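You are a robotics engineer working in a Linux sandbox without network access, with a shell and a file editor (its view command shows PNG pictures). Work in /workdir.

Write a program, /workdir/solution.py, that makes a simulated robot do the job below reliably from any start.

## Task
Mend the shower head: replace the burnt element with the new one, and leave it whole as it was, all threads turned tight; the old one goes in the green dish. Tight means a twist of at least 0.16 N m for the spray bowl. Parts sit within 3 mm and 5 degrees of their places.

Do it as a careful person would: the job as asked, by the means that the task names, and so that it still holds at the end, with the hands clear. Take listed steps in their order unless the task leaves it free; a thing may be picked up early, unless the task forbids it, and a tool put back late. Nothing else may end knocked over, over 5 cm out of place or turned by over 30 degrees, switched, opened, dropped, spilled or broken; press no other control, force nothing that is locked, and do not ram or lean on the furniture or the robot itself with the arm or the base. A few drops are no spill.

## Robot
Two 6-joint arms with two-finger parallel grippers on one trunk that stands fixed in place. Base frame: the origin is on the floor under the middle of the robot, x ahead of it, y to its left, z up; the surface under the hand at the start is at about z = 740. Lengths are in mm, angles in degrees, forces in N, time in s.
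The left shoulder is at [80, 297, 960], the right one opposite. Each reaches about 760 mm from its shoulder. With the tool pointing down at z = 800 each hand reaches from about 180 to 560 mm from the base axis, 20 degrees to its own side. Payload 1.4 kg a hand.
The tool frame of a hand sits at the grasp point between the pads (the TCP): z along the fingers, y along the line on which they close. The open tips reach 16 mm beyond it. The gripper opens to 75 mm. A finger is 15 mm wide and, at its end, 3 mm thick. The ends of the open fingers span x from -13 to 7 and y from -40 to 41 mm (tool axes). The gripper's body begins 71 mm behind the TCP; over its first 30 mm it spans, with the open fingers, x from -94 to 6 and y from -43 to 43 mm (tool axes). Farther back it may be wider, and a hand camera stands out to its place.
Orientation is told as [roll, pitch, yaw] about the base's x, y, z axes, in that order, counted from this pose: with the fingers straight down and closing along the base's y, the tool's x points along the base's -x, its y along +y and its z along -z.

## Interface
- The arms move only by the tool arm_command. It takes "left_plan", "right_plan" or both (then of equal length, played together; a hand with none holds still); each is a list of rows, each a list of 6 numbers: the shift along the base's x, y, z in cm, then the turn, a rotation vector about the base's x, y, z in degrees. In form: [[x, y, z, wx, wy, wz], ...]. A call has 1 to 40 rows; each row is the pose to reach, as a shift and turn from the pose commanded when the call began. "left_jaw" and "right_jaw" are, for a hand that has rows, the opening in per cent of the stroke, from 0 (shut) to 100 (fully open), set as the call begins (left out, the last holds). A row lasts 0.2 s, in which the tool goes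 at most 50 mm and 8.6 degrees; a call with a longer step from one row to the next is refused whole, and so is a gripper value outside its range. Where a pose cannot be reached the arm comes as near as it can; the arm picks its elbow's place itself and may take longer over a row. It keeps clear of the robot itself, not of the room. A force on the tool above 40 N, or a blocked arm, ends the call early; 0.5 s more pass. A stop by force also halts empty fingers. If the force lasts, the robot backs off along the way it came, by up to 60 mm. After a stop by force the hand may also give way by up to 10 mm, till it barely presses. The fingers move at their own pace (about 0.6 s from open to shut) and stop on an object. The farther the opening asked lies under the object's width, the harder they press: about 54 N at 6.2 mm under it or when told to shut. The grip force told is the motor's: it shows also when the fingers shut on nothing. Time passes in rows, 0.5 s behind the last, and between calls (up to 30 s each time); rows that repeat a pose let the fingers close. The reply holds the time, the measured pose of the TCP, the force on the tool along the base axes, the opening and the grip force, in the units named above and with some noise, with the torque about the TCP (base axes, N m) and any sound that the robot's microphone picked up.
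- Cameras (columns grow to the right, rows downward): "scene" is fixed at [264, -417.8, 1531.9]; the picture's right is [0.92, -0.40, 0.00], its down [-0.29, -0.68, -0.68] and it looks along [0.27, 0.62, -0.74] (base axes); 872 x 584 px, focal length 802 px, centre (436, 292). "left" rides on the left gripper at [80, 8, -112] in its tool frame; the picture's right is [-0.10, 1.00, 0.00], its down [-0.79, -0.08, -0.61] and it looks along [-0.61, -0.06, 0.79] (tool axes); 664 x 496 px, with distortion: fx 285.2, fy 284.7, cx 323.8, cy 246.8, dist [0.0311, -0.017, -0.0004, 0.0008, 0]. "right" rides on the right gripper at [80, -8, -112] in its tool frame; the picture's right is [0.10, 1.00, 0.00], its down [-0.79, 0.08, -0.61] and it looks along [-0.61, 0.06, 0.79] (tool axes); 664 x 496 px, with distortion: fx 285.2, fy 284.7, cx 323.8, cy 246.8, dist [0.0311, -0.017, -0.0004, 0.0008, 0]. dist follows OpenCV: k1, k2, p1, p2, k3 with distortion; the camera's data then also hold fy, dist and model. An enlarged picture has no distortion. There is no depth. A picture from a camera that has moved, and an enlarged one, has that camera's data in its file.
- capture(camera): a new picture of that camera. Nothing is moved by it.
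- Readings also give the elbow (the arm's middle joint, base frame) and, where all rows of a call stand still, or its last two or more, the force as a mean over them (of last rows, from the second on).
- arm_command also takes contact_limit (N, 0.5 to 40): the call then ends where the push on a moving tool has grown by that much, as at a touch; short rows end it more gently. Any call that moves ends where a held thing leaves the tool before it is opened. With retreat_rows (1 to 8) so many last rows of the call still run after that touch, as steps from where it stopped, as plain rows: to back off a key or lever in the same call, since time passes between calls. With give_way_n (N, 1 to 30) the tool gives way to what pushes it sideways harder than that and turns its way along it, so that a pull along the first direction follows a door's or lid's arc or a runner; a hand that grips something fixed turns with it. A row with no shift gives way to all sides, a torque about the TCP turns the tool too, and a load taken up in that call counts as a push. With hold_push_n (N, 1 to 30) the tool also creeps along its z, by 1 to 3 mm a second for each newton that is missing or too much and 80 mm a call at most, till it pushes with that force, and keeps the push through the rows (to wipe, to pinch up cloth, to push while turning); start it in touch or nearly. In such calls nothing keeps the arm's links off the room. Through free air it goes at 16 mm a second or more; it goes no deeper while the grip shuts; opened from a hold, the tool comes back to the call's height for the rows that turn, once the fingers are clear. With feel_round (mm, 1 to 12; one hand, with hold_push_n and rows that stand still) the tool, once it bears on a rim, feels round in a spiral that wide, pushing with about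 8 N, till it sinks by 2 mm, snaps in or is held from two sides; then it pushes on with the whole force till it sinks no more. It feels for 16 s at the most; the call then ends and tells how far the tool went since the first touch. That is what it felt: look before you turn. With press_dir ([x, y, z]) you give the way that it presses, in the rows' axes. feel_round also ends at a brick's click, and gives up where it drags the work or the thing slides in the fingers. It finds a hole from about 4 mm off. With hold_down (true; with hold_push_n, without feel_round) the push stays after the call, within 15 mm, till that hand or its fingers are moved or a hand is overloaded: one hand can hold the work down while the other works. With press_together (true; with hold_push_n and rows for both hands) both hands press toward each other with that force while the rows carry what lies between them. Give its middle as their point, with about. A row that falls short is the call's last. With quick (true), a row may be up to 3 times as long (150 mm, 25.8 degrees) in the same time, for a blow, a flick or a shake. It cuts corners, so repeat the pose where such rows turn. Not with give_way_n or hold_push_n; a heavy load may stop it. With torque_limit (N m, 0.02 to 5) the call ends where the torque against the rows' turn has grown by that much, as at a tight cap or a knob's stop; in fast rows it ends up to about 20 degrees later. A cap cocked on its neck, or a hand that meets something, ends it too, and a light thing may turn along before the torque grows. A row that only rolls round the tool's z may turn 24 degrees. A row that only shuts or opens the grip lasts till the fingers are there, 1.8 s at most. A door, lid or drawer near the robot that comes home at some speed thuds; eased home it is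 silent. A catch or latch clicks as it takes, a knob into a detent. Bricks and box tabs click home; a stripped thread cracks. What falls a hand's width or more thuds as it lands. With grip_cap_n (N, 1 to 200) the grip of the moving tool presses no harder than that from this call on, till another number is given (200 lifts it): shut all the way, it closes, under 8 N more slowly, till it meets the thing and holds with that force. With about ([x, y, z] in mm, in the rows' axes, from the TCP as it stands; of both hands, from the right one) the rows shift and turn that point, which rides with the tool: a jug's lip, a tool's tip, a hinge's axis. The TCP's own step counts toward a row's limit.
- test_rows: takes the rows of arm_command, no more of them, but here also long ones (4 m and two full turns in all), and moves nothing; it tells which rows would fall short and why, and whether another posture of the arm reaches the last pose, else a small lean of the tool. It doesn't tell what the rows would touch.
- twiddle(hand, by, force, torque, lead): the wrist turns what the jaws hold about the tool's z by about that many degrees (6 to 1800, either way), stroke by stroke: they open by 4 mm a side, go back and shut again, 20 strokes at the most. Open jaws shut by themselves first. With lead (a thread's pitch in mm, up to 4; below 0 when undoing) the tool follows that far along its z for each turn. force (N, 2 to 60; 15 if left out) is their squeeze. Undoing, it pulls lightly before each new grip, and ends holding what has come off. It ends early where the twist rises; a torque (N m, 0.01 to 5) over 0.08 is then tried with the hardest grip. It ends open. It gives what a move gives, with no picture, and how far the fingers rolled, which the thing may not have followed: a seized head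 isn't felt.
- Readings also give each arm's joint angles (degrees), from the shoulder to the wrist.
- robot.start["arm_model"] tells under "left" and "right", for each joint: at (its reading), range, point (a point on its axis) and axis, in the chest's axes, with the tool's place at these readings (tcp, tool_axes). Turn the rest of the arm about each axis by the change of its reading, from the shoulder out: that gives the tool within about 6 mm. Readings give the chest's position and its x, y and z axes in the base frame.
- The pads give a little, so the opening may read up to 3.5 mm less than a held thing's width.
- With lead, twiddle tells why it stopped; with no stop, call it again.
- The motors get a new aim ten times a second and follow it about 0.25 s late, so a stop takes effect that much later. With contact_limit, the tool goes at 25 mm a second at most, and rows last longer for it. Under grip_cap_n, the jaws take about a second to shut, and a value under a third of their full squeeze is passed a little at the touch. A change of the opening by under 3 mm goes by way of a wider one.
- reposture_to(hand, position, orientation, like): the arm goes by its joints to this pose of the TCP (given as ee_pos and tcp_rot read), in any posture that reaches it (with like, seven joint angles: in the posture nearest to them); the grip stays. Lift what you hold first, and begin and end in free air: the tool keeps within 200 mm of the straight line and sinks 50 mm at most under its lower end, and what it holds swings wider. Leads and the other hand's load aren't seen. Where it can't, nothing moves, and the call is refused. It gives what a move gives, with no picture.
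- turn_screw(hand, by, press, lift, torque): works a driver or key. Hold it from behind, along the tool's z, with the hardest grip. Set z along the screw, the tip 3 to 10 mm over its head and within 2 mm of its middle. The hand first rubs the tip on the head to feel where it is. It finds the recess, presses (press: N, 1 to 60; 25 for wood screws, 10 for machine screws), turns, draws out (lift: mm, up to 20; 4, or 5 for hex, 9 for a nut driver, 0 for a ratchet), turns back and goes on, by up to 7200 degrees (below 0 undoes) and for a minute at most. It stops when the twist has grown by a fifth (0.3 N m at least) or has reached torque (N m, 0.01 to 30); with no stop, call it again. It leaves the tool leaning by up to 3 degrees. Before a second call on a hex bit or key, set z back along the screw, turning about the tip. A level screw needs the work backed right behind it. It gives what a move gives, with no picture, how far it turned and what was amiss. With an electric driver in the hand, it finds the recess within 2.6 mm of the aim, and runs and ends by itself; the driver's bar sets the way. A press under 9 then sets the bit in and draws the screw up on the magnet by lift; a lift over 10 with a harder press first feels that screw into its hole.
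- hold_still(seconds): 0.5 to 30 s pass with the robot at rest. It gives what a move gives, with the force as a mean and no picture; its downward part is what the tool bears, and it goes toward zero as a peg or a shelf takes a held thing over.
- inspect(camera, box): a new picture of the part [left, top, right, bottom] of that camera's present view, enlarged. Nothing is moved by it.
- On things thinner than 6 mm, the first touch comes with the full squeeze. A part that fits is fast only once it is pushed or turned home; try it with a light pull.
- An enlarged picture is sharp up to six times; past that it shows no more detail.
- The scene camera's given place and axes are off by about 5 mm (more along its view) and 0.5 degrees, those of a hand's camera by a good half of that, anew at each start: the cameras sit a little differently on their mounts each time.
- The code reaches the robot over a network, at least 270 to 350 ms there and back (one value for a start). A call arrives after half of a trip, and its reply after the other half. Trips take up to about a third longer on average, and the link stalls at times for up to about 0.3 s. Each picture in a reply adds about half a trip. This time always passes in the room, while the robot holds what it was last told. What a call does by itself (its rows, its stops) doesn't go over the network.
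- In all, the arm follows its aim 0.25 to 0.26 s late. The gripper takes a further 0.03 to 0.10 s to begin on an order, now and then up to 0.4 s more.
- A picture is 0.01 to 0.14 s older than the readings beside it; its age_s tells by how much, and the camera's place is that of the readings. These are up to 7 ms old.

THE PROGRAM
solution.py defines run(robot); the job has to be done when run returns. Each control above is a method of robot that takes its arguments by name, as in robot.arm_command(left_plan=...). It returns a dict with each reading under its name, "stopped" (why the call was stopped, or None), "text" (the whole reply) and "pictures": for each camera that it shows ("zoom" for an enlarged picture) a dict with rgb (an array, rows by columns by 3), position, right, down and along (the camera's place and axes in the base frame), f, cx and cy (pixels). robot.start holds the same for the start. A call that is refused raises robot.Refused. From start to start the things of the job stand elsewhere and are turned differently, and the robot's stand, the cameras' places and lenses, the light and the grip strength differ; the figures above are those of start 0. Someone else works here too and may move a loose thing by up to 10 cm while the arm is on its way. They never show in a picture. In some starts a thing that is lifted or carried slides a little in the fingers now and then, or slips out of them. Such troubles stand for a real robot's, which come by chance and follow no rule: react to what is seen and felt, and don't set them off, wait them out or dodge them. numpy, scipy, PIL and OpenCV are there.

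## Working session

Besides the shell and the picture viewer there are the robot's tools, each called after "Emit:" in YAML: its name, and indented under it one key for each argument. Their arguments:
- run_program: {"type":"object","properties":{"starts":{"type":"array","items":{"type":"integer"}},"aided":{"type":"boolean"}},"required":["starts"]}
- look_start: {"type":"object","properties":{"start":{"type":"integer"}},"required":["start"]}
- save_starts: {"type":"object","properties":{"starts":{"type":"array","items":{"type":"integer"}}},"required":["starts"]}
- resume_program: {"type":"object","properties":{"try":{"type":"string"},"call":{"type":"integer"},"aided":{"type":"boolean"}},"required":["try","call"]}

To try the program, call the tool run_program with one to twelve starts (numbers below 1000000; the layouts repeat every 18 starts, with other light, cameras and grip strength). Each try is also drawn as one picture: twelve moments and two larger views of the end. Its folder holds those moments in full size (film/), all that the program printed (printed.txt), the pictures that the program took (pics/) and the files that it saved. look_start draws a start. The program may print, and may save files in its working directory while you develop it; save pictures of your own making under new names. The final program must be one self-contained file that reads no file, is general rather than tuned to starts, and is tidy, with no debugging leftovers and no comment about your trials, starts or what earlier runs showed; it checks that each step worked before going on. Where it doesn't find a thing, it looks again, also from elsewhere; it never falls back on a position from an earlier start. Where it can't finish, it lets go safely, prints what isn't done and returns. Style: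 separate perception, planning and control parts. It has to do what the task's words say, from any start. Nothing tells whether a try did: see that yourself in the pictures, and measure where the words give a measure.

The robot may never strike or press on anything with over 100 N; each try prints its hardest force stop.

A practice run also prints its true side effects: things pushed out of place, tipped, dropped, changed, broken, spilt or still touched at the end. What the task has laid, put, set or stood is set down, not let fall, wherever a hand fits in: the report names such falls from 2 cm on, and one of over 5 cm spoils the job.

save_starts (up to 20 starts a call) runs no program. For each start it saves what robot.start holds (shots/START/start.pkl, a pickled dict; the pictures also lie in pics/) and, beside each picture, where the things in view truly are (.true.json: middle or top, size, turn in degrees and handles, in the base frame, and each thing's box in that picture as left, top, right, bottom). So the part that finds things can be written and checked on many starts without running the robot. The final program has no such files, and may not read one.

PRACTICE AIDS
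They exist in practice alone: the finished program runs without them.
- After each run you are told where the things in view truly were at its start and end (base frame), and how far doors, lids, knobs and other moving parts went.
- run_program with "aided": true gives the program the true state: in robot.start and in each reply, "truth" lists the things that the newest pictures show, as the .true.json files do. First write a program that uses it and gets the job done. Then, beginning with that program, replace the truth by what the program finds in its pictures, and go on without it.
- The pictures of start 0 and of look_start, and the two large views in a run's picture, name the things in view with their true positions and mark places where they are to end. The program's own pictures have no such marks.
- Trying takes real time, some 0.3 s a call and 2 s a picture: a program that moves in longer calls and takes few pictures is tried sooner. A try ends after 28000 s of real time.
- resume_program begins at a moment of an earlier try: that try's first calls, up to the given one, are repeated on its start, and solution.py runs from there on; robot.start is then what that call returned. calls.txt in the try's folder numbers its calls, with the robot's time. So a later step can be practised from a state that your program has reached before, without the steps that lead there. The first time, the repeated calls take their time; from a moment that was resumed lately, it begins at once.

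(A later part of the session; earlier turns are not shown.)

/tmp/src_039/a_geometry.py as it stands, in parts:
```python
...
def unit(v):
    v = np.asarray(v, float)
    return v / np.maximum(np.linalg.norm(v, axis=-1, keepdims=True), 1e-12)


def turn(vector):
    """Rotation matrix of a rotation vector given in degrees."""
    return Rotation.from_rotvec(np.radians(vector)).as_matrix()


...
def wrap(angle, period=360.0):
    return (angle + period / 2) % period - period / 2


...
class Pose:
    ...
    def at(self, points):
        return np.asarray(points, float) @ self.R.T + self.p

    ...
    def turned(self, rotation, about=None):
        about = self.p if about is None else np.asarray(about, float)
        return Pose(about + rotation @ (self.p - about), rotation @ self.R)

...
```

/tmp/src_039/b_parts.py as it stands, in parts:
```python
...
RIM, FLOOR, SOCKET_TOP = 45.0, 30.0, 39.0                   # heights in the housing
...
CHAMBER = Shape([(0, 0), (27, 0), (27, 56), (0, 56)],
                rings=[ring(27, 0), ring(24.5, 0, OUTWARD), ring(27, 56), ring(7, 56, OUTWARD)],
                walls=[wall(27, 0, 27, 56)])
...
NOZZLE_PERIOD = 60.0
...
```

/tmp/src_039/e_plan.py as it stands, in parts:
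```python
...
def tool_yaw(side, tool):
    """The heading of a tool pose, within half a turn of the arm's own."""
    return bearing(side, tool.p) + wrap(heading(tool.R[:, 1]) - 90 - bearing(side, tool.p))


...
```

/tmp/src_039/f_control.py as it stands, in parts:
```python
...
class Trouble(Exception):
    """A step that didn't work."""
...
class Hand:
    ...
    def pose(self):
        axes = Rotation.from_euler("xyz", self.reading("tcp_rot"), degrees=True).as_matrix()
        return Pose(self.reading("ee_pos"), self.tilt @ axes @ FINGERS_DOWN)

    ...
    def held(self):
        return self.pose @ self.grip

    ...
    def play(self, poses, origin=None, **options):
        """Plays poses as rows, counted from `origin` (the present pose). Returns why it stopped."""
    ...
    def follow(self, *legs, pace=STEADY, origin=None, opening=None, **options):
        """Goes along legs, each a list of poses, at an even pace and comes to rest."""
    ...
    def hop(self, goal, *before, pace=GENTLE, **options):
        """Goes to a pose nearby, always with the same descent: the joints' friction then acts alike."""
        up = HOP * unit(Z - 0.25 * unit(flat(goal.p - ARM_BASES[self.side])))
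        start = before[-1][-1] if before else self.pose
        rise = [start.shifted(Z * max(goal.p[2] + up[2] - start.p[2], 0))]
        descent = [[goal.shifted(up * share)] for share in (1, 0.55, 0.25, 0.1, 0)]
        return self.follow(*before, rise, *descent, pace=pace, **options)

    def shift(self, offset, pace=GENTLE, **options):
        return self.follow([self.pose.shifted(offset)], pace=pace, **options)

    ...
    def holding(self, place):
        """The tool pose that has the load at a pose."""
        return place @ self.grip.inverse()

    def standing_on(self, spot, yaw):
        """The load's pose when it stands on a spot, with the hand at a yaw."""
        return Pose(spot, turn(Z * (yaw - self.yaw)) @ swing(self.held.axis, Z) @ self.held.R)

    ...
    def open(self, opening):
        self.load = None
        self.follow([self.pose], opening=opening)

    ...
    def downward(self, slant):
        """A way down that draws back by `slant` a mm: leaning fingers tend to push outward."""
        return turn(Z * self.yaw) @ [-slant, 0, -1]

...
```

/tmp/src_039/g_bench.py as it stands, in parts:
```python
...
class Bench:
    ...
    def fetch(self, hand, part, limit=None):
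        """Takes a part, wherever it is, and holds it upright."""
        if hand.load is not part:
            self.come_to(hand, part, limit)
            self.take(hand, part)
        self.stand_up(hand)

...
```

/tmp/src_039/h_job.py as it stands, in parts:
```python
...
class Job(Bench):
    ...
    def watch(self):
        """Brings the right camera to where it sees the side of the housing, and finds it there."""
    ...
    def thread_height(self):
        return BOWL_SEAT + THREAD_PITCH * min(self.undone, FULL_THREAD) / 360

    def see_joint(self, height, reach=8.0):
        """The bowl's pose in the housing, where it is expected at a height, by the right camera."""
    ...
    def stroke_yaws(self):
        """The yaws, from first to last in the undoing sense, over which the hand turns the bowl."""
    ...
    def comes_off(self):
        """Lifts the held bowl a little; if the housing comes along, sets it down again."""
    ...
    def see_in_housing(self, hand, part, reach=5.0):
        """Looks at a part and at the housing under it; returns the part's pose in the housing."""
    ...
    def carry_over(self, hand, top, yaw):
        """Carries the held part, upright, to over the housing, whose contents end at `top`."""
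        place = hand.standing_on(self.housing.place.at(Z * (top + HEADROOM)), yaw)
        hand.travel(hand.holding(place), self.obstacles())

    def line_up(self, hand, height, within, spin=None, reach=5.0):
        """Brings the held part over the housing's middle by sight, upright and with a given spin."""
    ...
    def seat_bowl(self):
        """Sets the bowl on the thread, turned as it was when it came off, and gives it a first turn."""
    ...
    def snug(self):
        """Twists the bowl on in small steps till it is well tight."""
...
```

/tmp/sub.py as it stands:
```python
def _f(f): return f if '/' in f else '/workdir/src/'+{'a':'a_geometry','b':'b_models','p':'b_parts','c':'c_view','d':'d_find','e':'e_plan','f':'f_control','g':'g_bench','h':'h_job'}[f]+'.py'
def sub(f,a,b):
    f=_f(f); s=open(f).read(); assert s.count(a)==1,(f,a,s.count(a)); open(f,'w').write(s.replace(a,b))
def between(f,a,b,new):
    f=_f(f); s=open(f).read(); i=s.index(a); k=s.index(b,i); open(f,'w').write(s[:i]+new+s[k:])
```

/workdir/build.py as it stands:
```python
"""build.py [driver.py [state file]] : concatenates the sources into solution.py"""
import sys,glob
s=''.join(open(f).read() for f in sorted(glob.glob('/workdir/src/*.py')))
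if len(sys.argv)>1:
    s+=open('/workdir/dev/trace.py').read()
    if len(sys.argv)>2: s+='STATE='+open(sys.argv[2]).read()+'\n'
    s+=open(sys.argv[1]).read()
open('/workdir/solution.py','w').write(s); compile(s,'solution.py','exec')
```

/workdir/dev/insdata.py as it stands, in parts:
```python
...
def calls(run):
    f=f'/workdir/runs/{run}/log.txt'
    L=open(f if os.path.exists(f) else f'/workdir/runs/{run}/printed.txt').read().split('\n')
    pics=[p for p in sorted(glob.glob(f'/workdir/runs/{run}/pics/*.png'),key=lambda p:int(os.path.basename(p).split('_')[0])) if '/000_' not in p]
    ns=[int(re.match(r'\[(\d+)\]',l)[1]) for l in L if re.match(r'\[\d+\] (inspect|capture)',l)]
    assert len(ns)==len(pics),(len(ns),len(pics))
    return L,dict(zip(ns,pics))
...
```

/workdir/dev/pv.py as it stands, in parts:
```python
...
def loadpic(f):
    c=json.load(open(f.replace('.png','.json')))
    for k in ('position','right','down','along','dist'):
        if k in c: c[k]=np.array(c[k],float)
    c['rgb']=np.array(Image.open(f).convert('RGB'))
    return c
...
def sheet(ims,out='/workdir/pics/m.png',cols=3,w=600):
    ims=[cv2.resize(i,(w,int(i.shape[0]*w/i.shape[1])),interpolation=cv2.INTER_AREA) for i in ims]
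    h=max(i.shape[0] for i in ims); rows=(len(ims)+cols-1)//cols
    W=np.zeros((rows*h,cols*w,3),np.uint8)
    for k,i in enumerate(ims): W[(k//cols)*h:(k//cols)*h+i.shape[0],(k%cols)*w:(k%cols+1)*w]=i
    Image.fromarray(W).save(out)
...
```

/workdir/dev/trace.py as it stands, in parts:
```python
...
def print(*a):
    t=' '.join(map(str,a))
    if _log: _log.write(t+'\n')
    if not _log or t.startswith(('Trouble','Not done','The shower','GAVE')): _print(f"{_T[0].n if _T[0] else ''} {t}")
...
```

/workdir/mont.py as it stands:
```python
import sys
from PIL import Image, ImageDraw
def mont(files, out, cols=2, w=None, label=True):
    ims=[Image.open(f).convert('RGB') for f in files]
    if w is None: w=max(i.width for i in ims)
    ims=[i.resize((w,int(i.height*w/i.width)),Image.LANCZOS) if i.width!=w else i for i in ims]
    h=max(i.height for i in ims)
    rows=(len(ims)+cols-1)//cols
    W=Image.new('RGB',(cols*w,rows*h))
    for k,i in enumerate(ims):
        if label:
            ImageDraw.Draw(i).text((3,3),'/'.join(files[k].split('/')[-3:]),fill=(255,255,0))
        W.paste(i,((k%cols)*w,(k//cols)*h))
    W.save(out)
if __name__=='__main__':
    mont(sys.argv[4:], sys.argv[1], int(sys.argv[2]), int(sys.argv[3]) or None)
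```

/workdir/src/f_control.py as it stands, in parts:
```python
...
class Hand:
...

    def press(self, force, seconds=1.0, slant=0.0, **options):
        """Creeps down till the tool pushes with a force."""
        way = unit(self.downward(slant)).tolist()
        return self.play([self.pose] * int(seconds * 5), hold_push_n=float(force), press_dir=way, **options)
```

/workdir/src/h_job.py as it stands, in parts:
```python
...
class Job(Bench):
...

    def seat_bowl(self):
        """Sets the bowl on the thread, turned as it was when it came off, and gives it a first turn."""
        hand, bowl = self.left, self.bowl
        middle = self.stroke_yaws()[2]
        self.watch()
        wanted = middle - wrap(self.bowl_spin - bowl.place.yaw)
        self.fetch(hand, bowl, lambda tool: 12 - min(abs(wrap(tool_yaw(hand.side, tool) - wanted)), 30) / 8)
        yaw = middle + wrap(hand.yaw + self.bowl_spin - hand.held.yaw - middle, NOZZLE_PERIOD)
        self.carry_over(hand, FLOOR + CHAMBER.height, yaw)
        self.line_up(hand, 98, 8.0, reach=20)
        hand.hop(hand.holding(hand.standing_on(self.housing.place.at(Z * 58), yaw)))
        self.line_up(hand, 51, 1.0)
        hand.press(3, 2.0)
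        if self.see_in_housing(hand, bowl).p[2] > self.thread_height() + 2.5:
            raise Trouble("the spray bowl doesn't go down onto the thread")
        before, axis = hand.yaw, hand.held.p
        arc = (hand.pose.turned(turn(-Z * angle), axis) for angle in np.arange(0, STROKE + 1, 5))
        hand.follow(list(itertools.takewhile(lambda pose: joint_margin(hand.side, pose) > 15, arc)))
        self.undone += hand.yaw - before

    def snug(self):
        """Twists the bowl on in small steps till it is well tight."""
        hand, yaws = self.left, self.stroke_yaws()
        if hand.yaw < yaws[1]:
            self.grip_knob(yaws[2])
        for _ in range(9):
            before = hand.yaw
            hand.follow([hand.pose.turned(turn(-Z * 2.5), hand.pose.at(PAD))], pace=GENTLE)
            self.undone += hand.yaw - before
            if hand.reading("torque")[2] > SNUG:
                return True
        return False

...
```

```bash
cd /workdir && grep -n -B9 -A3 "slipped" runs/038_start40/log.txt | cut -c1-250; echo; grep -n -B7 -A3 "slipped" runs/034_start40/log.txt | cut -c1-250; echo; f=runs/026_start14/log.txt; [ -f $f ] || f=runs/026_start14/printed.txt; grep "arm_" $f | tail -5 | cut -c1-250; ls runs/038_start40/film runs/026_start14/film
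```

```text
157-[82] t=237.4 arm_ left 5 [ 0.  0. 20.  0.  0.  0.]  -> p=[467.5, 133.7, 889.7] r=[1.5, -33.8, 37.2] F=[0.7, 0.0, -3.4] Tz=-0.04 w=32.9 g=34.5 
158-[83] inspect {'camera': 'right', 'box': [230, 76, 419, 217]}
159-      fit BOWL p=[468.4 140.7 807.9] d=[-4.8  0.8  3.4] tilt=[ 1.7 -0.2 57.3] yaw=0.0 share=0.61 n=249
160-      dots p=[468.3 140.3 808.3] tilt=[ 1.7 -0.1] yaw=24.9 share=0.93 n=99
161-      fit HOUSING_SIDE p=[472.8 138.6 750.8] d=[-0.4 -1.3 -0.2] tilt=[ 0.   0.  57.3] yaw=0.8 share=0.51 n=160
162-      TRUE [('spray bowl', [471.0, 141.0, 845.0], 143.0, 2), ('shower housing', [506.0, 139.0, 774.0], -89.0, 0)]
163-    bowl_height (np.float64(57.4), 953, None)
164-[84] t=241.9 arm_ left 8 [ 0.  0. 42.  0.  0.  0.]  -> p=[467.6, 132.4, 932.7] r=[1.5, -33.8, 37.2] F=[-0.1, -0.4, -2.1] Tz=-0.04 w=32.9 g=34.4 
165-[85] t=245.3 arm_ left 21 [123.3 225.3 -77.   -2.9  -3.  -31.7]  -> p=[547.1, 240.6, 946.6] r=[-1.5, -35.2, 23.4] F=[-0.5, 0.8, -1.5] Tz=-0.07 w=0.1 g=45.1 ['stopped in row 12 (left hand): the held thing left the tool; the commanded pose is now t
166:Trouble: the spray bowl slipped out of the fingers
167-[86] t=250.7 arm_ right 22 [-232.3 -449.1  -40.2   -2.6   38.2 -123.1] {'right_jaw': 100.0} -> p=[167.3, -501.1, 960.9] r=[0.2, -5.2, -59.7] F=[1.1, -0.6, 0.5] Tz=0.0 w=74.5 g=0.1 
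168-[87] t=255.5 arm_ left 20 [-378.8  258.5   13.   -19.7   23.    35.6] {'left_jaw': 100.0} -> p=[164.5, 503.4, 960.8] r=[0.3, -5.6, 61.1] F=[1.0, 1.7, 0.7] Tz=0.03 w=75.1 g=0.1 
169-[88] capture {'camera': 'scene'}

199-[104] inspect {'camera': 'left', 'box': [212, 128, 440, 299]}
200-      fit CHAMBER p=[475.5 137.3 785.6] d=[ 0.6  1.  -0. ] tilt=[ 0.4  0.  57.3] yaw=0.8 share=0.88 n=300
201-[105] t=283.9 arm_ left 2 [0. 0. 0. 0. 0. 0.] {'grip_cap_n': 30.0, 'left_jaw': 0.0} -> p=[472.3, 138.8, 830.0] r=[2.5, -32.3, -22.6] F=[-4.3, 0.6, 1.9] Tz=-0.01 w=52.9 g=28.2 
202-      TRUE [('heating chamber', [475.0, 138.0, 810.0], -89.0, 0)]
203-    take ('chamber', 900, None)
204-[106] t=287.1 arm_ left 12 [ 0.  0. 66.  0.  0.  0.]  -> p=[472.6, 139.0, 892.4] r=[2.4, -32.1, -22.6] F=[0.8, 0.6, -2.2] Tz=-0.03 w=52.9 g=27.8 
205-[107] t=293.6 arm_ left 18 [-21.6 217.1 -68.    0.1  -0.2  29.6]  -> p=[468.8, 355.6, 838.6] r=[1.9, -37.3, 7.2] F=[0.2, -0.6, 0.0] Tz=0.03 w=0.0 g=30.1 ['stopped in row 18 (left hand): the held thing left the tool; the commanded pose is now the 
206:Trouble: the chamber slipped out of the fingers
207-[108] t=294.6 arm_ left 4 [ 0.  0. 45.  0.  0.  0.]  -> p=[464.2, 354.2, 837.0] r=[1.9, -36.3, 7.1] F=[-0.4, 0.4, 0.7] Tz=-0.01 w=0.0 g=30.0 ['stopped in row 1 (left hand): the held thing left the tool; the commanded pose is now the measured one'
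208-[109] t=298.7 arm_ left 16 [-299.2  145.8  123.   -19.4   26.    50.9] {'left_jaw': 100.0} -> p=[165.8, 502.3, 958.1] r=[0.3, -5.5, 60.7] F=[0.4, 0.7, -0.9] Tz=0.03 w=74.6 g=0.0 
209-[110] capture {'camera': 'scene'}

[292] t=582.8 arm_ left 8 [ 0.4 -1.6 -3.  -0.   0.5 -0.2] {'left_jaw': 76.0} -> p=[622.5, 230.2, 849.9] r=[-1.3, -39.3, -5.7] F=[-1.8, 0.4, 1.5] Tz=-0.02 w=57.5 g=0.0 
[294] t=586.4 arm_ left 8 [  0.4  -0.4 -18.7   0.   -0.1  -0.2]  -> p=[623.5, 230.5, 830.5] r=[-1.3, -39.3, -5.7] F=[-2.7, -0.2, 1.5] Tz=0.03 w=57.5 g=0.3 
[296] t=589.8 arm_ left 2 [0. 0. 0. 0. 0. 0.] {'grip_cap_n': 40.0, 'left_jaw': 0.0} -> p=[625.8, 229.2, 831.8] r=[-1.2, -39.7, -5.8] F=[1.4, 0.4, 3.7] Tz=-0.07 w=33.1 g=38.0 
[297] t=594.5 arm_ right 19 [174.3 415.8  38.8  -7.  -34.3  94.4] {'right_jaw': 0.0} -> p=[336.6, -88.0, 1002.8] r=[0.1, -35.2, 36.9] F=[-1.3, -1.0, 0.5] Tz=0.04 w=0.0 g=38.0 
[300] t=600.0 arm_ left 19 [-103.8 -189.7   98.     0.1   -0.   -23.9]  -> p=[590.8, 137.8, 918.5] r=[-1.6, -40.0, -15.4] F=[-0.6, -0.1, 0.1] Tz=0.02 w=1.1 g=0.0 ['stopped in row 12 (left hand): the held thing left the tool; the commanded pose is now
runs/026_start14/film:
00_569s.png
01_569s.png
02_569s.png
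03_600s.png
04_600s.png
05_600s.png
06_600s.png
07_600s.png
08_600s.png
09_600s.png
10_600s.png
11_600s.png

runs/038_start40/film:
00_0s.png
01_32s.png
02_94s.png
03_141s.png
04_206s.png
05_332s.png
06_433s.png
07_602s.png
08_673s.png
09_734s.png
10_833s.png
11_928s.png
```

```bash
cd /workdir && cat > /tmp/e.py <<'EOF'
exec(open('/tmp/sub.py').read())
between('f','    def press(self, force','        return self.play([self.pose] * int','''    def pushing(self, force, slant=0.0):
        """The options with which a move keeps up a downward push."""
        return {"hold_push_n": float(force), "press_dir": unit(self.downward(slant)).tolist()}

    def press(self, force, seconds=1.0, slant=0.0, **options):
        """Creeps down till the tool pushes with a force."""
''')
sub('f','hold_push_n=float(force), press_dir=way, **options)','**self.pushing(force, slant), **options)')
between('h','    def seat_bowl(self):','    def snug(self):','''    def seat_bowl(self):
        """Sets the bowl on the thread, turned as it was when it came off, and starts it with a light push."""
        hand, bowl = self.left, self.bowl
        end, _, middle, *_ = self.stroke_yaws()
        self.watch()
        wanted = middle - wrap(self.bowl_spin - bowl.place.yaw)
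        self.fetch(hand, bowl, lambda tool: 12 - min(abs(wrap(tool_yaw(hand.side, tool) - wanted)), 30) / 8)
        yaw = middle + wrap(hand.yaw + self.bowl_spin - hand.held.yaw - middle, NOZZLE_PERIOD)
        self.carry_over(hand, FLOOR + CHAMBER.height, yaw)
        self.line_up(hand, 98, 8.0, reach=20)
        hand.hop(hand.holding(hand.standing_on(self.housing.place.at(Z * 58), yaw)))
        self.line_up(hand, 51, 1.0)
        hand.press(3, 2.0)
        if self.see_in_housing(hand, bowl).p[2] > self.thread_height() + 2.5:
            hand.shift(Z * 20)
            raise Trouble("the spray bowl doesn't go down onto the thread")
        before, axis = hand.yaw, hand.held.p
        hand.follow([hand.pose.turned(turn(Z * a), axis) for a in np.linspace(0, end - before, 15)], **hand.pushing(3))
        self.undone += hand.yaw - before
        if np.linalg.norm(self.see_joint(self.thread_height()).p - Z * self.thread_height()) > 2 and self.comes_off():
            raise Trouble("the thread hasn't taken")

''')
EOF
python /tmp/e.py && python build.py dev/full.py
```

```text
(no output)
```

Emit:
run_program:
  starts: [113,114,115,116,117,118,119,120,121,122,123,125]

```text
start 113: the program ran to its end; ended at 1021 s after 391 calls; force stops 0; side effects: none; picture: runs/041_start113/film.png
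truly, at the start (base frame, mm): new element middle [457.0, 153.0, 768.0], turned -154.0 degrees; spray bowl middle [475.0, 240.0, 824.0], turned -90.0 degrees; scrap dish top [475.0, -25.0, 756.0], turned -90.0 degrees; shower housing middle [507.0, 240.0, 774.0], turned -90.0 degrees; green dish middle [475.0, -25.0, 763.0], turned -90.0 degrees; shower work board middle [535.0, 240.0, 761.0], turned -90.0 degrees
truly, at the end (base frame, mm): spray bowl middle [475.0, 241.0, 824.0], turned -92.0 degrees; burnt element middle [467.0, -24.0, 772.0], turned -114.0 degrees; scrap dish top [475.0, -25.0, 756.0], turned -90.0 degrees; shower housing middle [506.0, 241.0, 774.0], turned -91.0 degrees
174 Trouble: the new element slipped out of the fingers
270 Trouble: the spray bowl slipped out of the fingers
391 The shower head is mended.

start 114: the program ran to its end; ended at 1070 s after 278 calls; force stops 0; side effects: none; picture: runs/041_start114/film.png
truly, at the start (base frame, mm): new element middle [610.0, 122.0, 776.0], turned 146.0 degrees; spray bowl middle [525.0, 240.0, 824.0], turned -90.0 degrees; scrap dish top [525.0, -25.0, 756.0], turned -90.0 degrees; shower housing middle [556.0, 240.0, 774.0], turned -90.0 degrees; green dish middle [525.0, -25.0, 763.0], turned -90.0 degrees; shower work board middle [585.0, 240.0, 761.0], turned -90.0 degrees
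truly, at the end (base frame, mm): heating chamber middle [524.0, 238.0, 810.0], turned -89.0 degrees; new element middle [610.0, 122.0, 776.0], turned 146.0 degrees; spray bowl middle [556.0, 325.0, 810.0], turned 140.0 degrees; scrap dish top [525.0, -25.0, 756.0], turned -90.0 degrees
90 Trouble: the spray bowl slipped out of the fingers
118 Trouble: the spray bowl isn't to be seen
146 Trouble: the spray bowl isn't to be seen
172 Trouble: the spray bowl isn't to be seen
199 Trouble: the spray bowl isn't to be seen
225 Trouble: the spray bowl isn't to be seen
251 Trouble: the spray bowl isn't to be seen
278 Trouble: the spray bowl isn't to be seen
278 Not done: taking off the spray bowl, taking out the chamber, putting the burnt element in the dish, plugging in the new element, putting back the chamber, screwing the spray bowl on tight.

start 115: the program ran to its end; ended at 845 s after 350 calls; force stops 0; side effects: none; picture: runs/041_start115/film.png
truly, at the start (base frame, mm): new element middle [428.0, 121.0, 776.0], turned 178.0 degrees; spray bowl middle [525.0, 140.0, 824.0], turned -90.0 degrees; scrap dish top [525.0, -125.0, 756.0], turned -90.0 degrees; shower housing middle [556.0, 140.0, 774.0], turned -90.0 degrees; green dish middle [525.0, -125.0, 763.0], turned -90.0 degrees; shower work board middle [585.0, 140.0, 761.0], turned -90.0 degrees
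truly, at the end (base frame, mm): spray bowl middle [525.0, 141.0, 824.0], turned -91.0 degrees; burnt element middle [521.0, -130.0, 772.0], turned -116.0 degrees; scrap dish top [525.0, -125.0, 756.0], turned -90.0 degrees
350 The shower head is mended.

start 116: the program ran to its end; ended at 822 s after 339 calls; force stops 0; side effects: none; picture: runs/041_start116/film.png
truly, at the start (base frame, mm): new element middle [560.0, 0.0, 776.0], turned -105.0 degrees; spray bowl middle [525.0, 140.0, 824.0], turned -90.0 degrees; scrap dish top [501.0, -107.0, 756.0], turned -179.0 degrees; green dish middle [501.0, -107.0, 763.0], turned -179.0 degrees; shower housing middle [557.0, 140.0, 774.0], turned -90.0 degrees; shower work board middle [585.0, 140.0, 761.0], turned -90.0 degrees
truly, at the end (base frame, mm): new element middle [525.0, 142.0, 808.0], turned -90.0 degrees; spray bowl middle [525.0, 142.0, 824.0], turned -92.0 degrees; burnt element middle [487.0, -105.0, 772.0], turned -113.0 degrees; scrap dish top [501.0, -107.0, 756.0], turned -179.0 degrees
339 The shower head is mended.

start 117: the program ran to its end; ended at 804 s after 334 calls; force stops 0; side effects: none; picture: runs/041_start117/film.png
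truly, at the start (base frame, mm): new element middle [374.0, 106.0, 776.0], turned 179.0 degrees; spray bowl middle [475.0, 140.0, 824.0], turned -90.0 degrees; scrap dish top [493.0, -102.0, 756.0], turned -16.0 degrees; shower housing middle [506.0, 140.0, 774.0], turned -90.0 degrees; shower work board middle [535.0, 140.0, 761.0], turned -90.0 degrees; green dish middle [493.0, -102.0, 763.0], turned -16.0 degrees
truly, at the end (base frame, mm): spray bowl middle [475.0, 142.0, 824.0], turned -90.0 degrees; burnt element middle [479.0, -98.0, 772.0], turned -119.0 degrees; scrap dish top [493.0, -102.0, 756.0], turned -16.0 degrees
334 The shower head is mended.

start 118: the program ran to its end; ended at 778 s after 319 calls; force stops 0; side effects: none; picture: runs/041_start118/film.png
truly, at the start (base frame, mm): new element middle [537.0, 28.0, 776.0], turned -14.0 degrees; spray bowl middle [475.0, 190.0, 824.0], turned -90.0 degrees; scrap dish top [475.0, -75.0, 756.0], turned -90.0 degrees; shower housing middle [506.0, 190.0, 774.0], turned -90.0 degrees; green dish middle [475.0, -75.0, 763.0], turned -90.0 degrees; shower work board middle [535.0, 190.0, 761.0], turned -90.0 degrees
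truly, at the end (base frame, mm): spray bowl middle [475.0, 191.0, 824.0], turned -92.0 degrees; burnt element middle [492.0, -92.0, 772.0], turned -85.0 degrees; scrap dish top [475.0, -75.0, 756.0], turned -90.0 degrees
319 The shower head is mended.

start 119: the program ran to its end; ended at 808 s after 328 calls; force stops 0; side effects: none; picture: runs/041_start119/film.png
truly, at the start (base frame, mm): new element middle [579.0, 16.0, 776.0], turned -21.0 degrees; spray bowl middle [525.0, 140.0, 824.0], turned -90.0 degrees; scrap dish top [454.0, -68.0, 756.0], turned 123.0 degrees; green dish middle [454.0, -68.0, 763.0], turned 123.0 degrees; shower housing middle [556.0, 140.0, 774.0], turned -90.0 degrees; shower work board middle [585.0, 140.0, 761.0], turned -90.0 degrees
truly, at the end (base frame, mm): new element middle [525.0, 142.0, 808.0], turned -90.0 degrees; spray bowl middle [525.0, 142.0, 824.0], turned -91.0 degrees; burnt element middle [441.0, -67.0, 772.0], turned -114.0 degrees; scrap dish top [454.0, -68.0, 756.0], turned 123.0 degrees
328 The shower head is mended.

start 120: the program ran to its end; ended at 828 s after 331 calls; force stops 0; side effects: none; picture: runs/041_start120/film.png
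truly, at the start (base frame, mm): new element middle [427.0, 98.0, 768.0], turned 34.0 degrees; spray bowl middle [475.0, 190.0, 824.0], turned -90.0 degrees; scrap dish top [475.0, -75.0, 756.0], turned -90.0 degrees; shower housing middle [506.0, 190.0, 774.0], turned -90.0 degrees; green dish middle [475.0, -75.0, 763.0], turned -90.0 degrees; shower work board middle [535.0, 190.0, 761.0], turned -90.0 degrees
truly, at the end (base frame, mm): spray bowl middle [475.0, 191.0, 824.0], turned -91.0 degrees; burnt element middle [484.0, -86.0, 778.0], turned -110.0 degrees; scrap dish top [475.0, -75.0, 756.0], turned -90.0 degrees
331 The shower head is mended.

start 121: the program ran to its end; ended at 856 s after 354 calls; force stops 0; side effects: none; picture: runs/041_start121/film.png
truly, at the start (base frame, mm): new element middle [465.0, 10.0, 776.0], turned 10.0 degrees; spray bowl middle [525.0, 140.0, 824.0], turned -90.0 degrees; scrap dish top [525.0, -125.0, 756.0], turned -90.0 degrees; shower housing middle [556.0, 140.0, 774.0], turned -90.0 degrees; green dish middle [525.0, -125.0, 763.0], turned -90.0 degrees; shower work board middle [585.0, 140.0, 761.0], turned -90.0 degrees
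truly, at the end (base frame, mm): spray bowl middle [525.0, 142.0, 824.0], turned -91.0 degrees; burnt element middle [510.0, -137.0, 772.0], turned -136.0 degrees; scrap dish top [525.0, -125.0, 756.0], turned -90.0 degrees
354 The shower head is mended.

start 122: the program ran to its end; ended at 822 s after 344 calls; force stops 0; side effects: none; picture: runs/041_start122/film.png
truly, at the start (base frame, mm): new element middle [433.0, -92.0, 776.0], turned 23.0 degrees; spray bowl middle [525.0, 40.0, 824.0], turned -90.0 degrees; scrap dish top [525.0, -225.0, 756.0], turned -90.0 degrees; green dish middle [525.0, -225.0, 763.0], turned -90.0 degrees; shower housing middle [557.0, 40.0, 774.0], turned -90.0 degrees; shower work board middle [585.0, 40.0, 761.0], turned -90.0 degrees
truly, at the end (base frame, mm): new element middle [525.0, 41.0, 808.0], turned 88.0 degrees; spray bowl middle [525.0, 41.0, 824.0], turned -92.0 degrees; burnt element middle [535.0, -231.0, 778.0], turned -105.0 degrees; scrap dish top [525.0, -225.0, 756.0], turned -90.0 degrees
344 The shower head is mended.

start 123: the program ran to its end; ended at 771 s after 318 calls; force stops 0; side effects: none; picture: runs/041_start123/film.png
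truly, at the start (base frame, mm): new element middle [532.0, 87.0, 776.0], turned 104.0 degrees; spray bowl middle [475.0, 190.0, 824.0], turned -90.0 degrees; scrap dish top [475.0, -75.0, 756.0], turned -90.0 degrees; shower housing middle [507.0, 190.0, 774.0], turned -90.0 degrees; green dish middle [475.0, -75.0, 763.0], turned -90.0 degrees; shower work board middle [535.0, 190.0, 761.0], turned -90.0 degrees
truly, at the end (base frame, mm): new element middle [475.0, 191.0, 808.0], turned 90.0 degrees; spray bowl middle [475.0, 191.0, 824.0], turned -92.0 degrees; burnt element middle [457.0, -76.0, 772.0], turned -113.0 degrees; scrap dish top [475.0, -75.0, 756.0], turned -90.0 degrees
318 The shower head is mended.

start 125: the program ran to its end; ended at 790 s after 327 calls; force stops 0; side effects: none; picture: runs/041_start125/film.png
truly, at the start (base frame, mm): new element middle [493.0, 79.0, 776.0], turned 94.0 degrees; spray bowl middle [475.0, 190.0, 824.0], turned -90.0 degrees; scrap dish top [376.0, -3.0, 756.0], turned 134.0 degrees; green dish middle [376.0, -3.0, 763.0], turned 134.0 degrees; shower housing middle [507.0, 190.0, 774.0], turned -90.0 degrees; shower work board middle [535.0, 190.0, 761.0], turned -90.0 degrees
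truly, at the end (base frame, mm): new element middle [475.0, 191.0, 808.0], turned 89.0 degrees; spray bowl middle [475.0, 191.0, 824.0], turned -91.0 degrees; burnt element middle [390.0, -13.0, 778.0], turned -107.0 degrees; scrap dish top [376.0, -3.0, 756.0], turned 134.0 degrees
327 The shower head is mended.
```

```bash
cd /workdir && grep -B3 -A1 "slipped" runs/041_start114/log.txt | cut -c1-300; grep -B3 -A0 "slipped" runs/041_start113/log.txt | cut -c1-300; grep "hunt" runs/041_start113/log.txt | cut -c1-200; ls runs/041_start114 | grep resting | head -12; python mont.py pics/m.png 3 600 $(ls runs/041_start114/*resting.jpg | sed -n 2,7p)
```

```text
    bowl_height (np.float64(57.0), 953, None)
[89] t=257.1 arm_ left 8 [ 0.  0. 42.  0.  0.  0.]  -> p=[518.7, 234.8, 927.0] r=[1.3, -30.5, 51.4] F=[0.8, 1.1, -3.0] Tz=-0.04 w=33.0 g=38.2 
[90] t=261.0 arm_ left 22 [ 75.8 247.8 -70.2  -1.5  -0.9 -33.2]  -> p=[574.0, 360.5, 942.4] r=[0.4, -30.7, 35.1] F=[1.2, 0.3, -1.6] Tz=-0.07 w=0.0 g=0.1 ['stopped in row 13 (left hand): the held thing left the tool; the commanded pose is now the measured one']
Trouble: the spray bowl slipped out of the fingers
[91] t=266.9 arm_ right 25 [-272.9 -516.1  -37.3   -3.3   38.8 -125.2] {'right_jaw': 100.0} -> p=[166.1, -501.9, 959.0] r=[0.4, -5.2, -59.2] F=[0.5, -2.4, 1.2] Tz=0.03 w=74.8 g=0.0 
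[173] t=470.7 arm_ left 2 [0. 0. 0. 0. 0. 0.] {'grip_cap_n': 45.0, 'left_jaw': 0.0} -> p=[383.2, 136.6, 782.0] r=[-0.2, 36.8, -138.2] F=[0.7, -1.1, -0.3] Tz=-0.02 w=30.9 g=41.0 
    take ('new element', 900, None)
[174] t=473.8 arm_ left 36 [  24.9   35.    86.8 -103.1  -20.3   88.5]  -> p=[391.4, 140.7, 861.5] r=[0.3, 25.6, -122.4] F=[2.6, -3.6, -1.0] Tz=0.04 w=0.0 g=37.3 ['stopped in row 11 (left hand): the held thing left the tool; the commanded pose is now the measured one']
Trouble: the new element slipped out of the fingers
--
[269] t=685.9 arm_ left 2 [0. 0. 0. 0. 0. 0.] {'grip_cap_n': 40.0, 'left_jaw': 0.0} -> p=[583.8, 457.3, 834.8] r=[0.0, -35.4, 16.7] F=[0.9, 0.5, 2.8] Tz=-0.03 w=33.0 g=33.9 
    take ('spray bowl', 900, None)
[270] t=689.2 arm_ left 21 [-113.6 -219.6  114.6    0.    -0.   -21.2]  -> p=[556.1, 360.9, 928.2] r=[-0.7, -35.8, 8.8] F=[-0.9, -0.4, 0.4] Tz=-0.01 w=0.1 g=45.5 ['stopped in row 12 (left hand): the held thing left the tool; the commanded pose is now the measured one']
Trouble: the spray bowl slipped out of the fingers
    hunt ('new element', array([469.2, 154.5, 768. ]), array([-24.9,  51.6,   0.2]), None)
    hunt ('new element', array([402.2, 152.7, 768. ]), array([48.5, 30.5,  0.6]), None)
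    hunt ('spray bowl', array([576.3, 393.5, 788. ]), array([-0.2,  0.1, 57.3]), None)
fit007_002_resting.jpg
fit094_034_resting.jpg
fit095_035_resting.jpg
fit096_036_resting.jpg
fit099_037_resting.jpg
fit100_038_resting.jpg
fit104_039_resting.jpg
fit105_040_resting.jpg
fit109_041_resting.jpg
fit113_042_resting.jpg
fit116_043_resting.jpg
fit117_044_resting.jpg
```

View /workdir/pics/m.png

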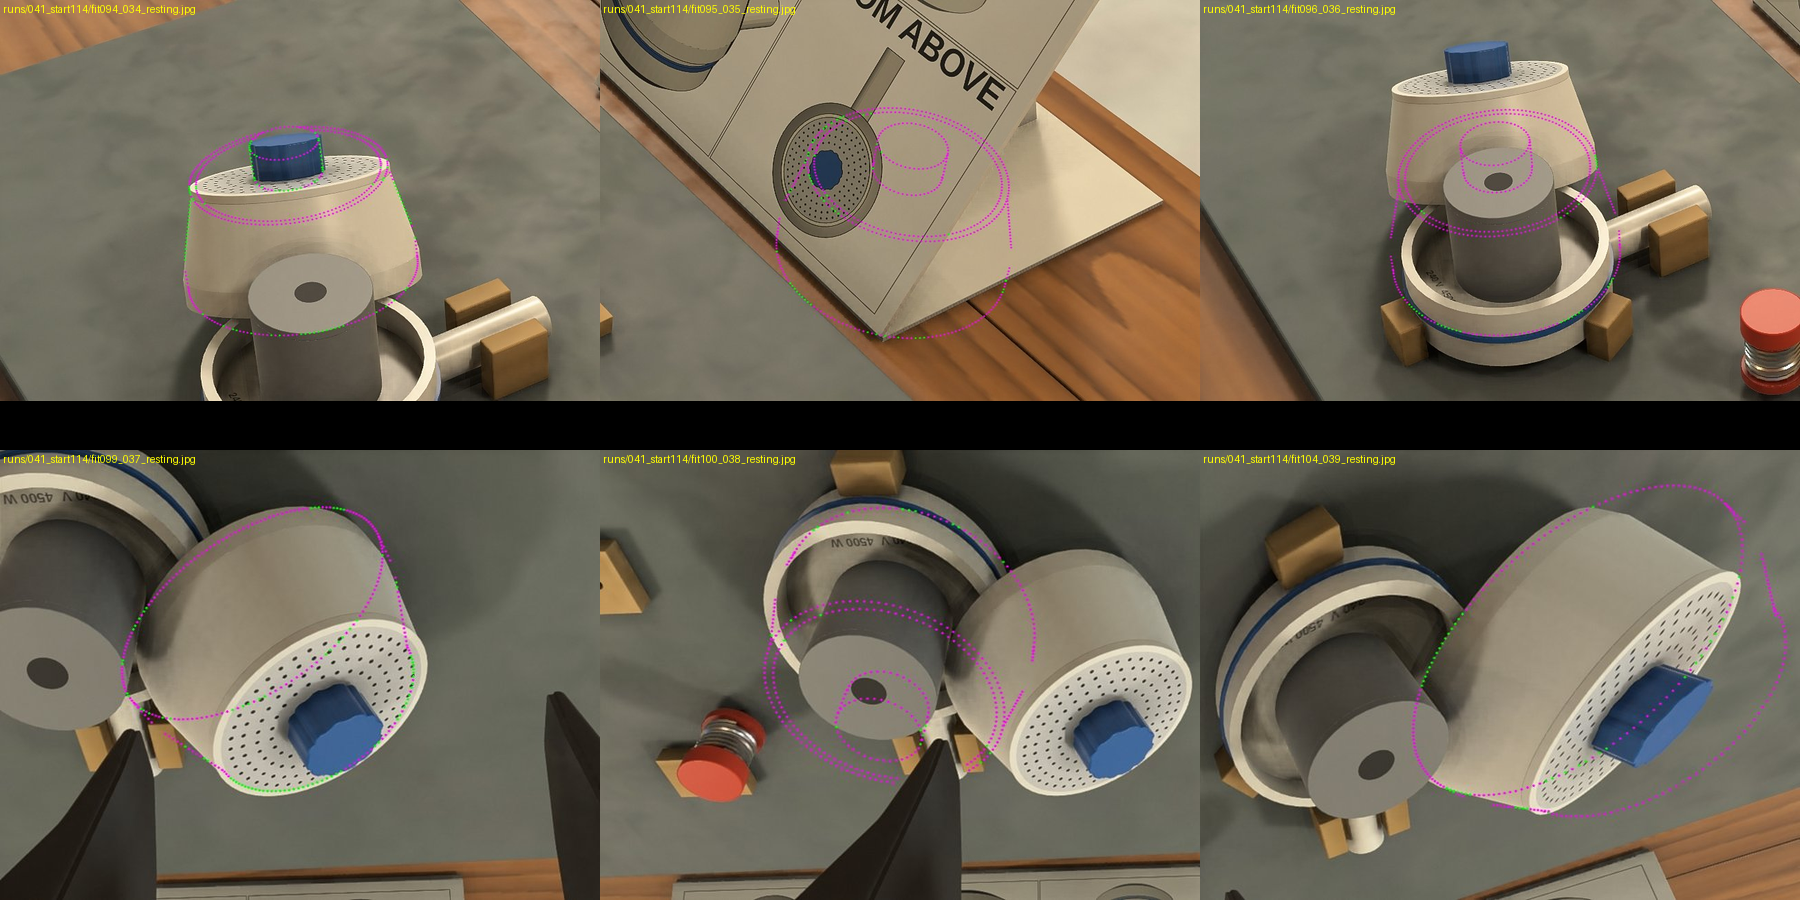

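```bash
cd /workdir && ls runs/038_start40/pics | sed -n '40,75p' | grep png | tr '\n' ' '; grep -n "TRUE.*bowl" runs/038_start40/log.txt | tail -2 | cut -c1-200; python - <<'EOF'
exec(open('/workdir/dev/insdata.py').read().split("if __name__")[0])
L,P=calls('038_start40')
ks=[k for k in P if 88<=k<=112]
print([(k,os.path.basename(P[k])) for k in ks])
sheet([loadpic(P[k])['rgb'] for k in ks[:12]],cols=4,w=480)
EOF
```

```text
036_zoom.png 038_zoom.png 046_zoom.png 048_zoom.png 056_zoom.png 058_zoom.png 065_zoom.png 068_zoom.png 075_zoom.png 077_zoom.png 083_zoom.png 086_zoom.png 092_zoom.png 094_zoom.png 101_zoom.png 103_zoom.png 108_zoom.png 114_scene.png 154:      TRUE [('spray bowl', [474.0, 139.0, 831.0], 24.0, 0)]
162:      TRUE [('spray bowl', [471.0, 141.0, 845.0], 143.0, 2), ('shower housing', [506.0, 139.0, 774.0], -89.0, 0)]
[(88, '114_scene.png'), (89, '115_zoom.png'), (91, '117_left.png'), (92, '118_zoom.png'), (95, '122_left.png'), (96, '123_zoom.png'), (99, '127_right.png'), (100, '128_zoom.png'), (103, '132_right.png'), (104, '133_zoom.png'), (106, '136_scene.png'), (107, '137_zoom.png'), (108, '138_scene.png'), (109, '139_zoom.png'), (111, '141_left.png'), (112, '142_zoom.png')]
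```

View /workdir/pics/m.png

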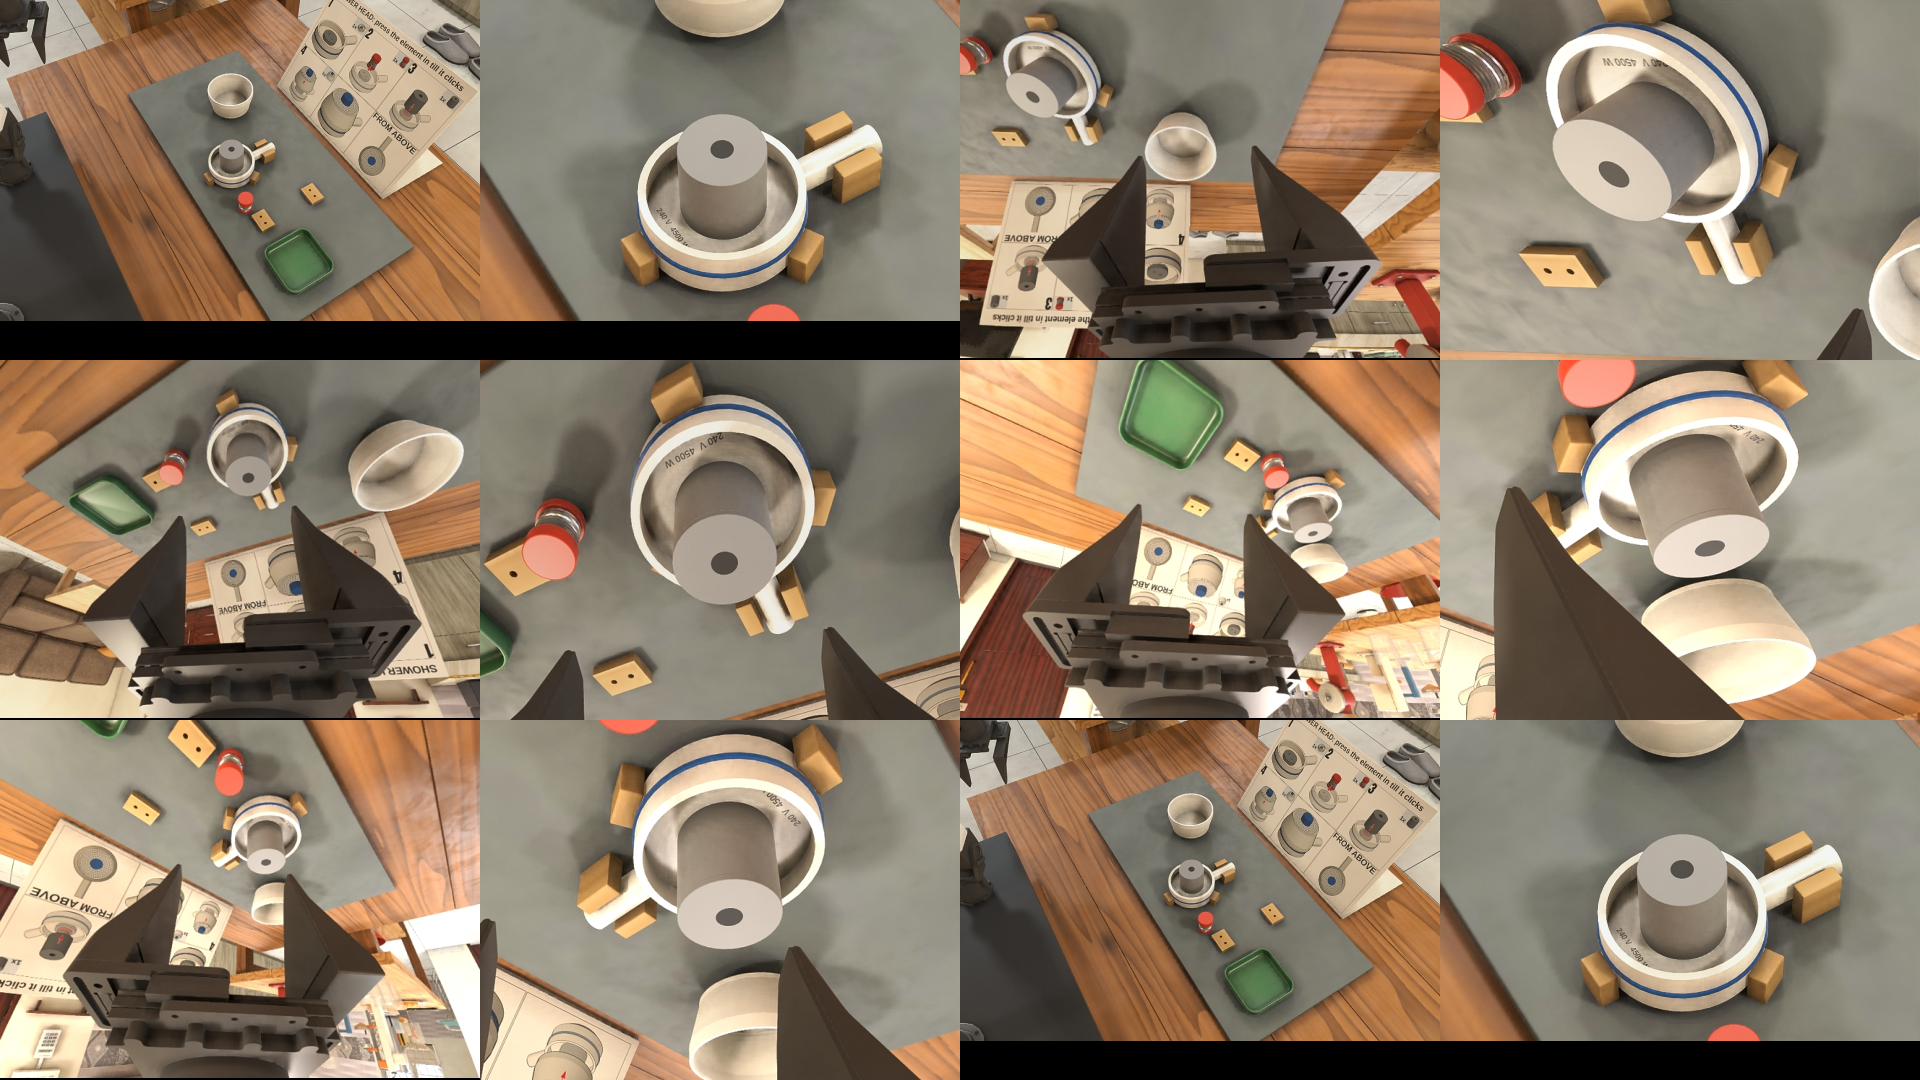

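```bash
cd /workdir && cp -r src /tmp/src_041 && grep -n "lying" src/*.py | cut -c1-170; cat dev/t_hunt.py; cat dev/pv.py | head -50
```

```text
src/a_geometry.py:104:    def lying(self):
src/d_find.py:69:    """The fit of a lying part, turned end for end if that suits the picture clearly better."""
src/d_find.py:70:    if not fit.pose.lying:
src/d_find.py:186:    lying = [turn(Z * angle) @ turn(Y * 90) for angle in np.arange(0, 360, step)]
src/d_find.py:187:    return [Pose(spot)] + [Pose(spot + Z * shape.radius - R @ Z * shape.height / 2, R) for R in lying]
src/f_control.py:198:    def lying_on(self, spot, yaw):
src/f_control.py:200:        top = flat(self.held.axis) if self.held.lying else turn(Z * self.yaw) @ X
src/g_bench.py:25:        return min(self.width + (16 if self.place.lying else 24), FULL_OPENING)
src/g_bench.py:33:        For a lying part the yaw counts from the heading of its top.
src/g_bench.py:36:        pose = grasp_pose(point, grasp.yaw + self.place.lying * heading(self.place.axis), grasp.lean or self.lean)
src/g_bench.py:44:        if not self.place.lying:
src/g_bench.py:172:        """Searches the whole board and the housing for a part, standing or lying."""
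src/g_bench.py:181:                height = BOARD_TOP + (part.shape.radius if fit.pose.lying else part.shape.height / 2)
src/g_bench.py:263:        if merit < 0 and (part.place.lying or not self.at_housing(part)):
src/g_bench.py:281:        """Lifts a part that was taken lying and turns it upright."""
src/g_bench.py:282:        if hand.held.lying:
src/g_bench.py:327:        return max((hand.lying_on(spot, yaw) for spot in spots for yaw in yaws_around(hand.side, spot)[::3]), key=merit)
src/g_bench.py:341:        """Stands the load aside, or lays it there if it is an element or was taken lying."""
src/g_bench.py:342:        laid = hand.held.lying or hand.load.shape is ELEMENT
exec(open('/workdir/dev/insdata.py').read().split("if __name__")[0])
if len(sys.argv)>1: exec(open('/tmp/src_036/d_find.py').read())
for run in sorted(os.listdir('runs')):
    if not run.startswith(('032','034')): continue
    try: L,P=calls(run)
    except Exception: continue
    n=0; step=''; pic=None; T={}
    for l in L:
        m=re.match(r'\[(\d+)\] (.*)',l)
        if m: n=int(m[1])
        if l.startswith('#####'): step=l.split()[1]
        if 'TRUE' in l and pic is None:
            for nm,c,y,t in eval(l.split('TRUE')[1]): T[nm]=np.array(c)
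        if m and 'capture' in l and 'scene' in l and step=='discard_burnt' and pic is None: pic=P[n]
    if not pic: continue
    v=View(loadpic(pic)); h=T['shower housing']-[32,0,0]
    spots=[np.array([h[0]+x,h[1]+y,752.]) for x in range(-180,181,60) for y in range(-360,361,60)]
    out=[]
    for nm,sh,col in (('spray bowl',BOWL,is_blue),('heating chamber',CHAMBER,is_dull),('new element',ELEMENT,is_red),('burnt element',ELEMENT,is_dull)):
        if nm not in T: continue
        S=likely_spots(v,sh,col,spots)
        d=[np.linalg.norm((s-T[nm])[:2]) for s in S]
        k=next((i for i,x in enumerate(d) if x<35),None)
        out.append((nm[:5],k,None if k is None else round(d[k]),len(S)))
    print(run,out,flush=True)
import json, pickle, glob, time, sys, os
from PIL import Image
for _f in ('a_geometry','b_models','b_parts','c_view','d_find'): exec(open(f'/workdir/src/{_f}.py').read())
np.set_printoptions(precision=2,suppress=True,linewidth=170)
def loadpic(f):
    c=json.load(open(f.replace('.png','.json')))
    for k in ('position','right','down','along','dist'):
        if k in c: c[k]=np.array(c[k],float)
    c['rgb']=np.array(Image.open(f).convert('RGB'))
    return c
def overlay(view,items,others=(),im=None):
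    im=view.rgb.copy() if im is None else im
    for shape,pose in items:
        p,px,n,sg=visible_edges(view,shape,pose,others)
        if not len(p): continue
        o,c=nearest_edges(view,px,n,sg,2.5)
        for u,oo,cc in zip(px,o,c):
            cv2.circle(im,tuple(np.round(u*16).astype(int).tolist()),14,(0,255,0) if abs(oo)<1.2 and cc>.05 else (255,0,255),-1,cv2.LINE_AA,4)
    return im
def sheet(ims,out='/workdir/pics/m.png',cols=3,w=600):
    ims=[cv2.resize(i,(w,int(i.shape[0]*w/i.shape[1])),interpolation=cv2.INTER_AREA) for i in ims]
    h=max(i.shape[0] for i in ims); rows=(len(ims)+cols-1)//cols
    W=np.zeros((rows*h,cols*w,3),np.uint8)
    for k,i in enumerate(ims): W[(k//cols)*h:(k//cols)*h+i.shape[0],(k%cols)*w:(k%cols+1)*w]=i
    Image.fromarray(W).save(out)
def tool_of(r,h='left'):
    return Pose(r[h+'_ee_pos'],Rotation.from_euler('xyz',r[h+'_tcp_rot'],degrees=True).as_matrix()@FINGERS_DOWN)
def shot(k): return pickle.load(open(f'/workdir/shots/{k}/start.pkl','rb'))
def logof(run):
    return {e[0]:e for e in pickle.load(open(f'/workdir/runs/{run}/log.pkl','rb'))}
```

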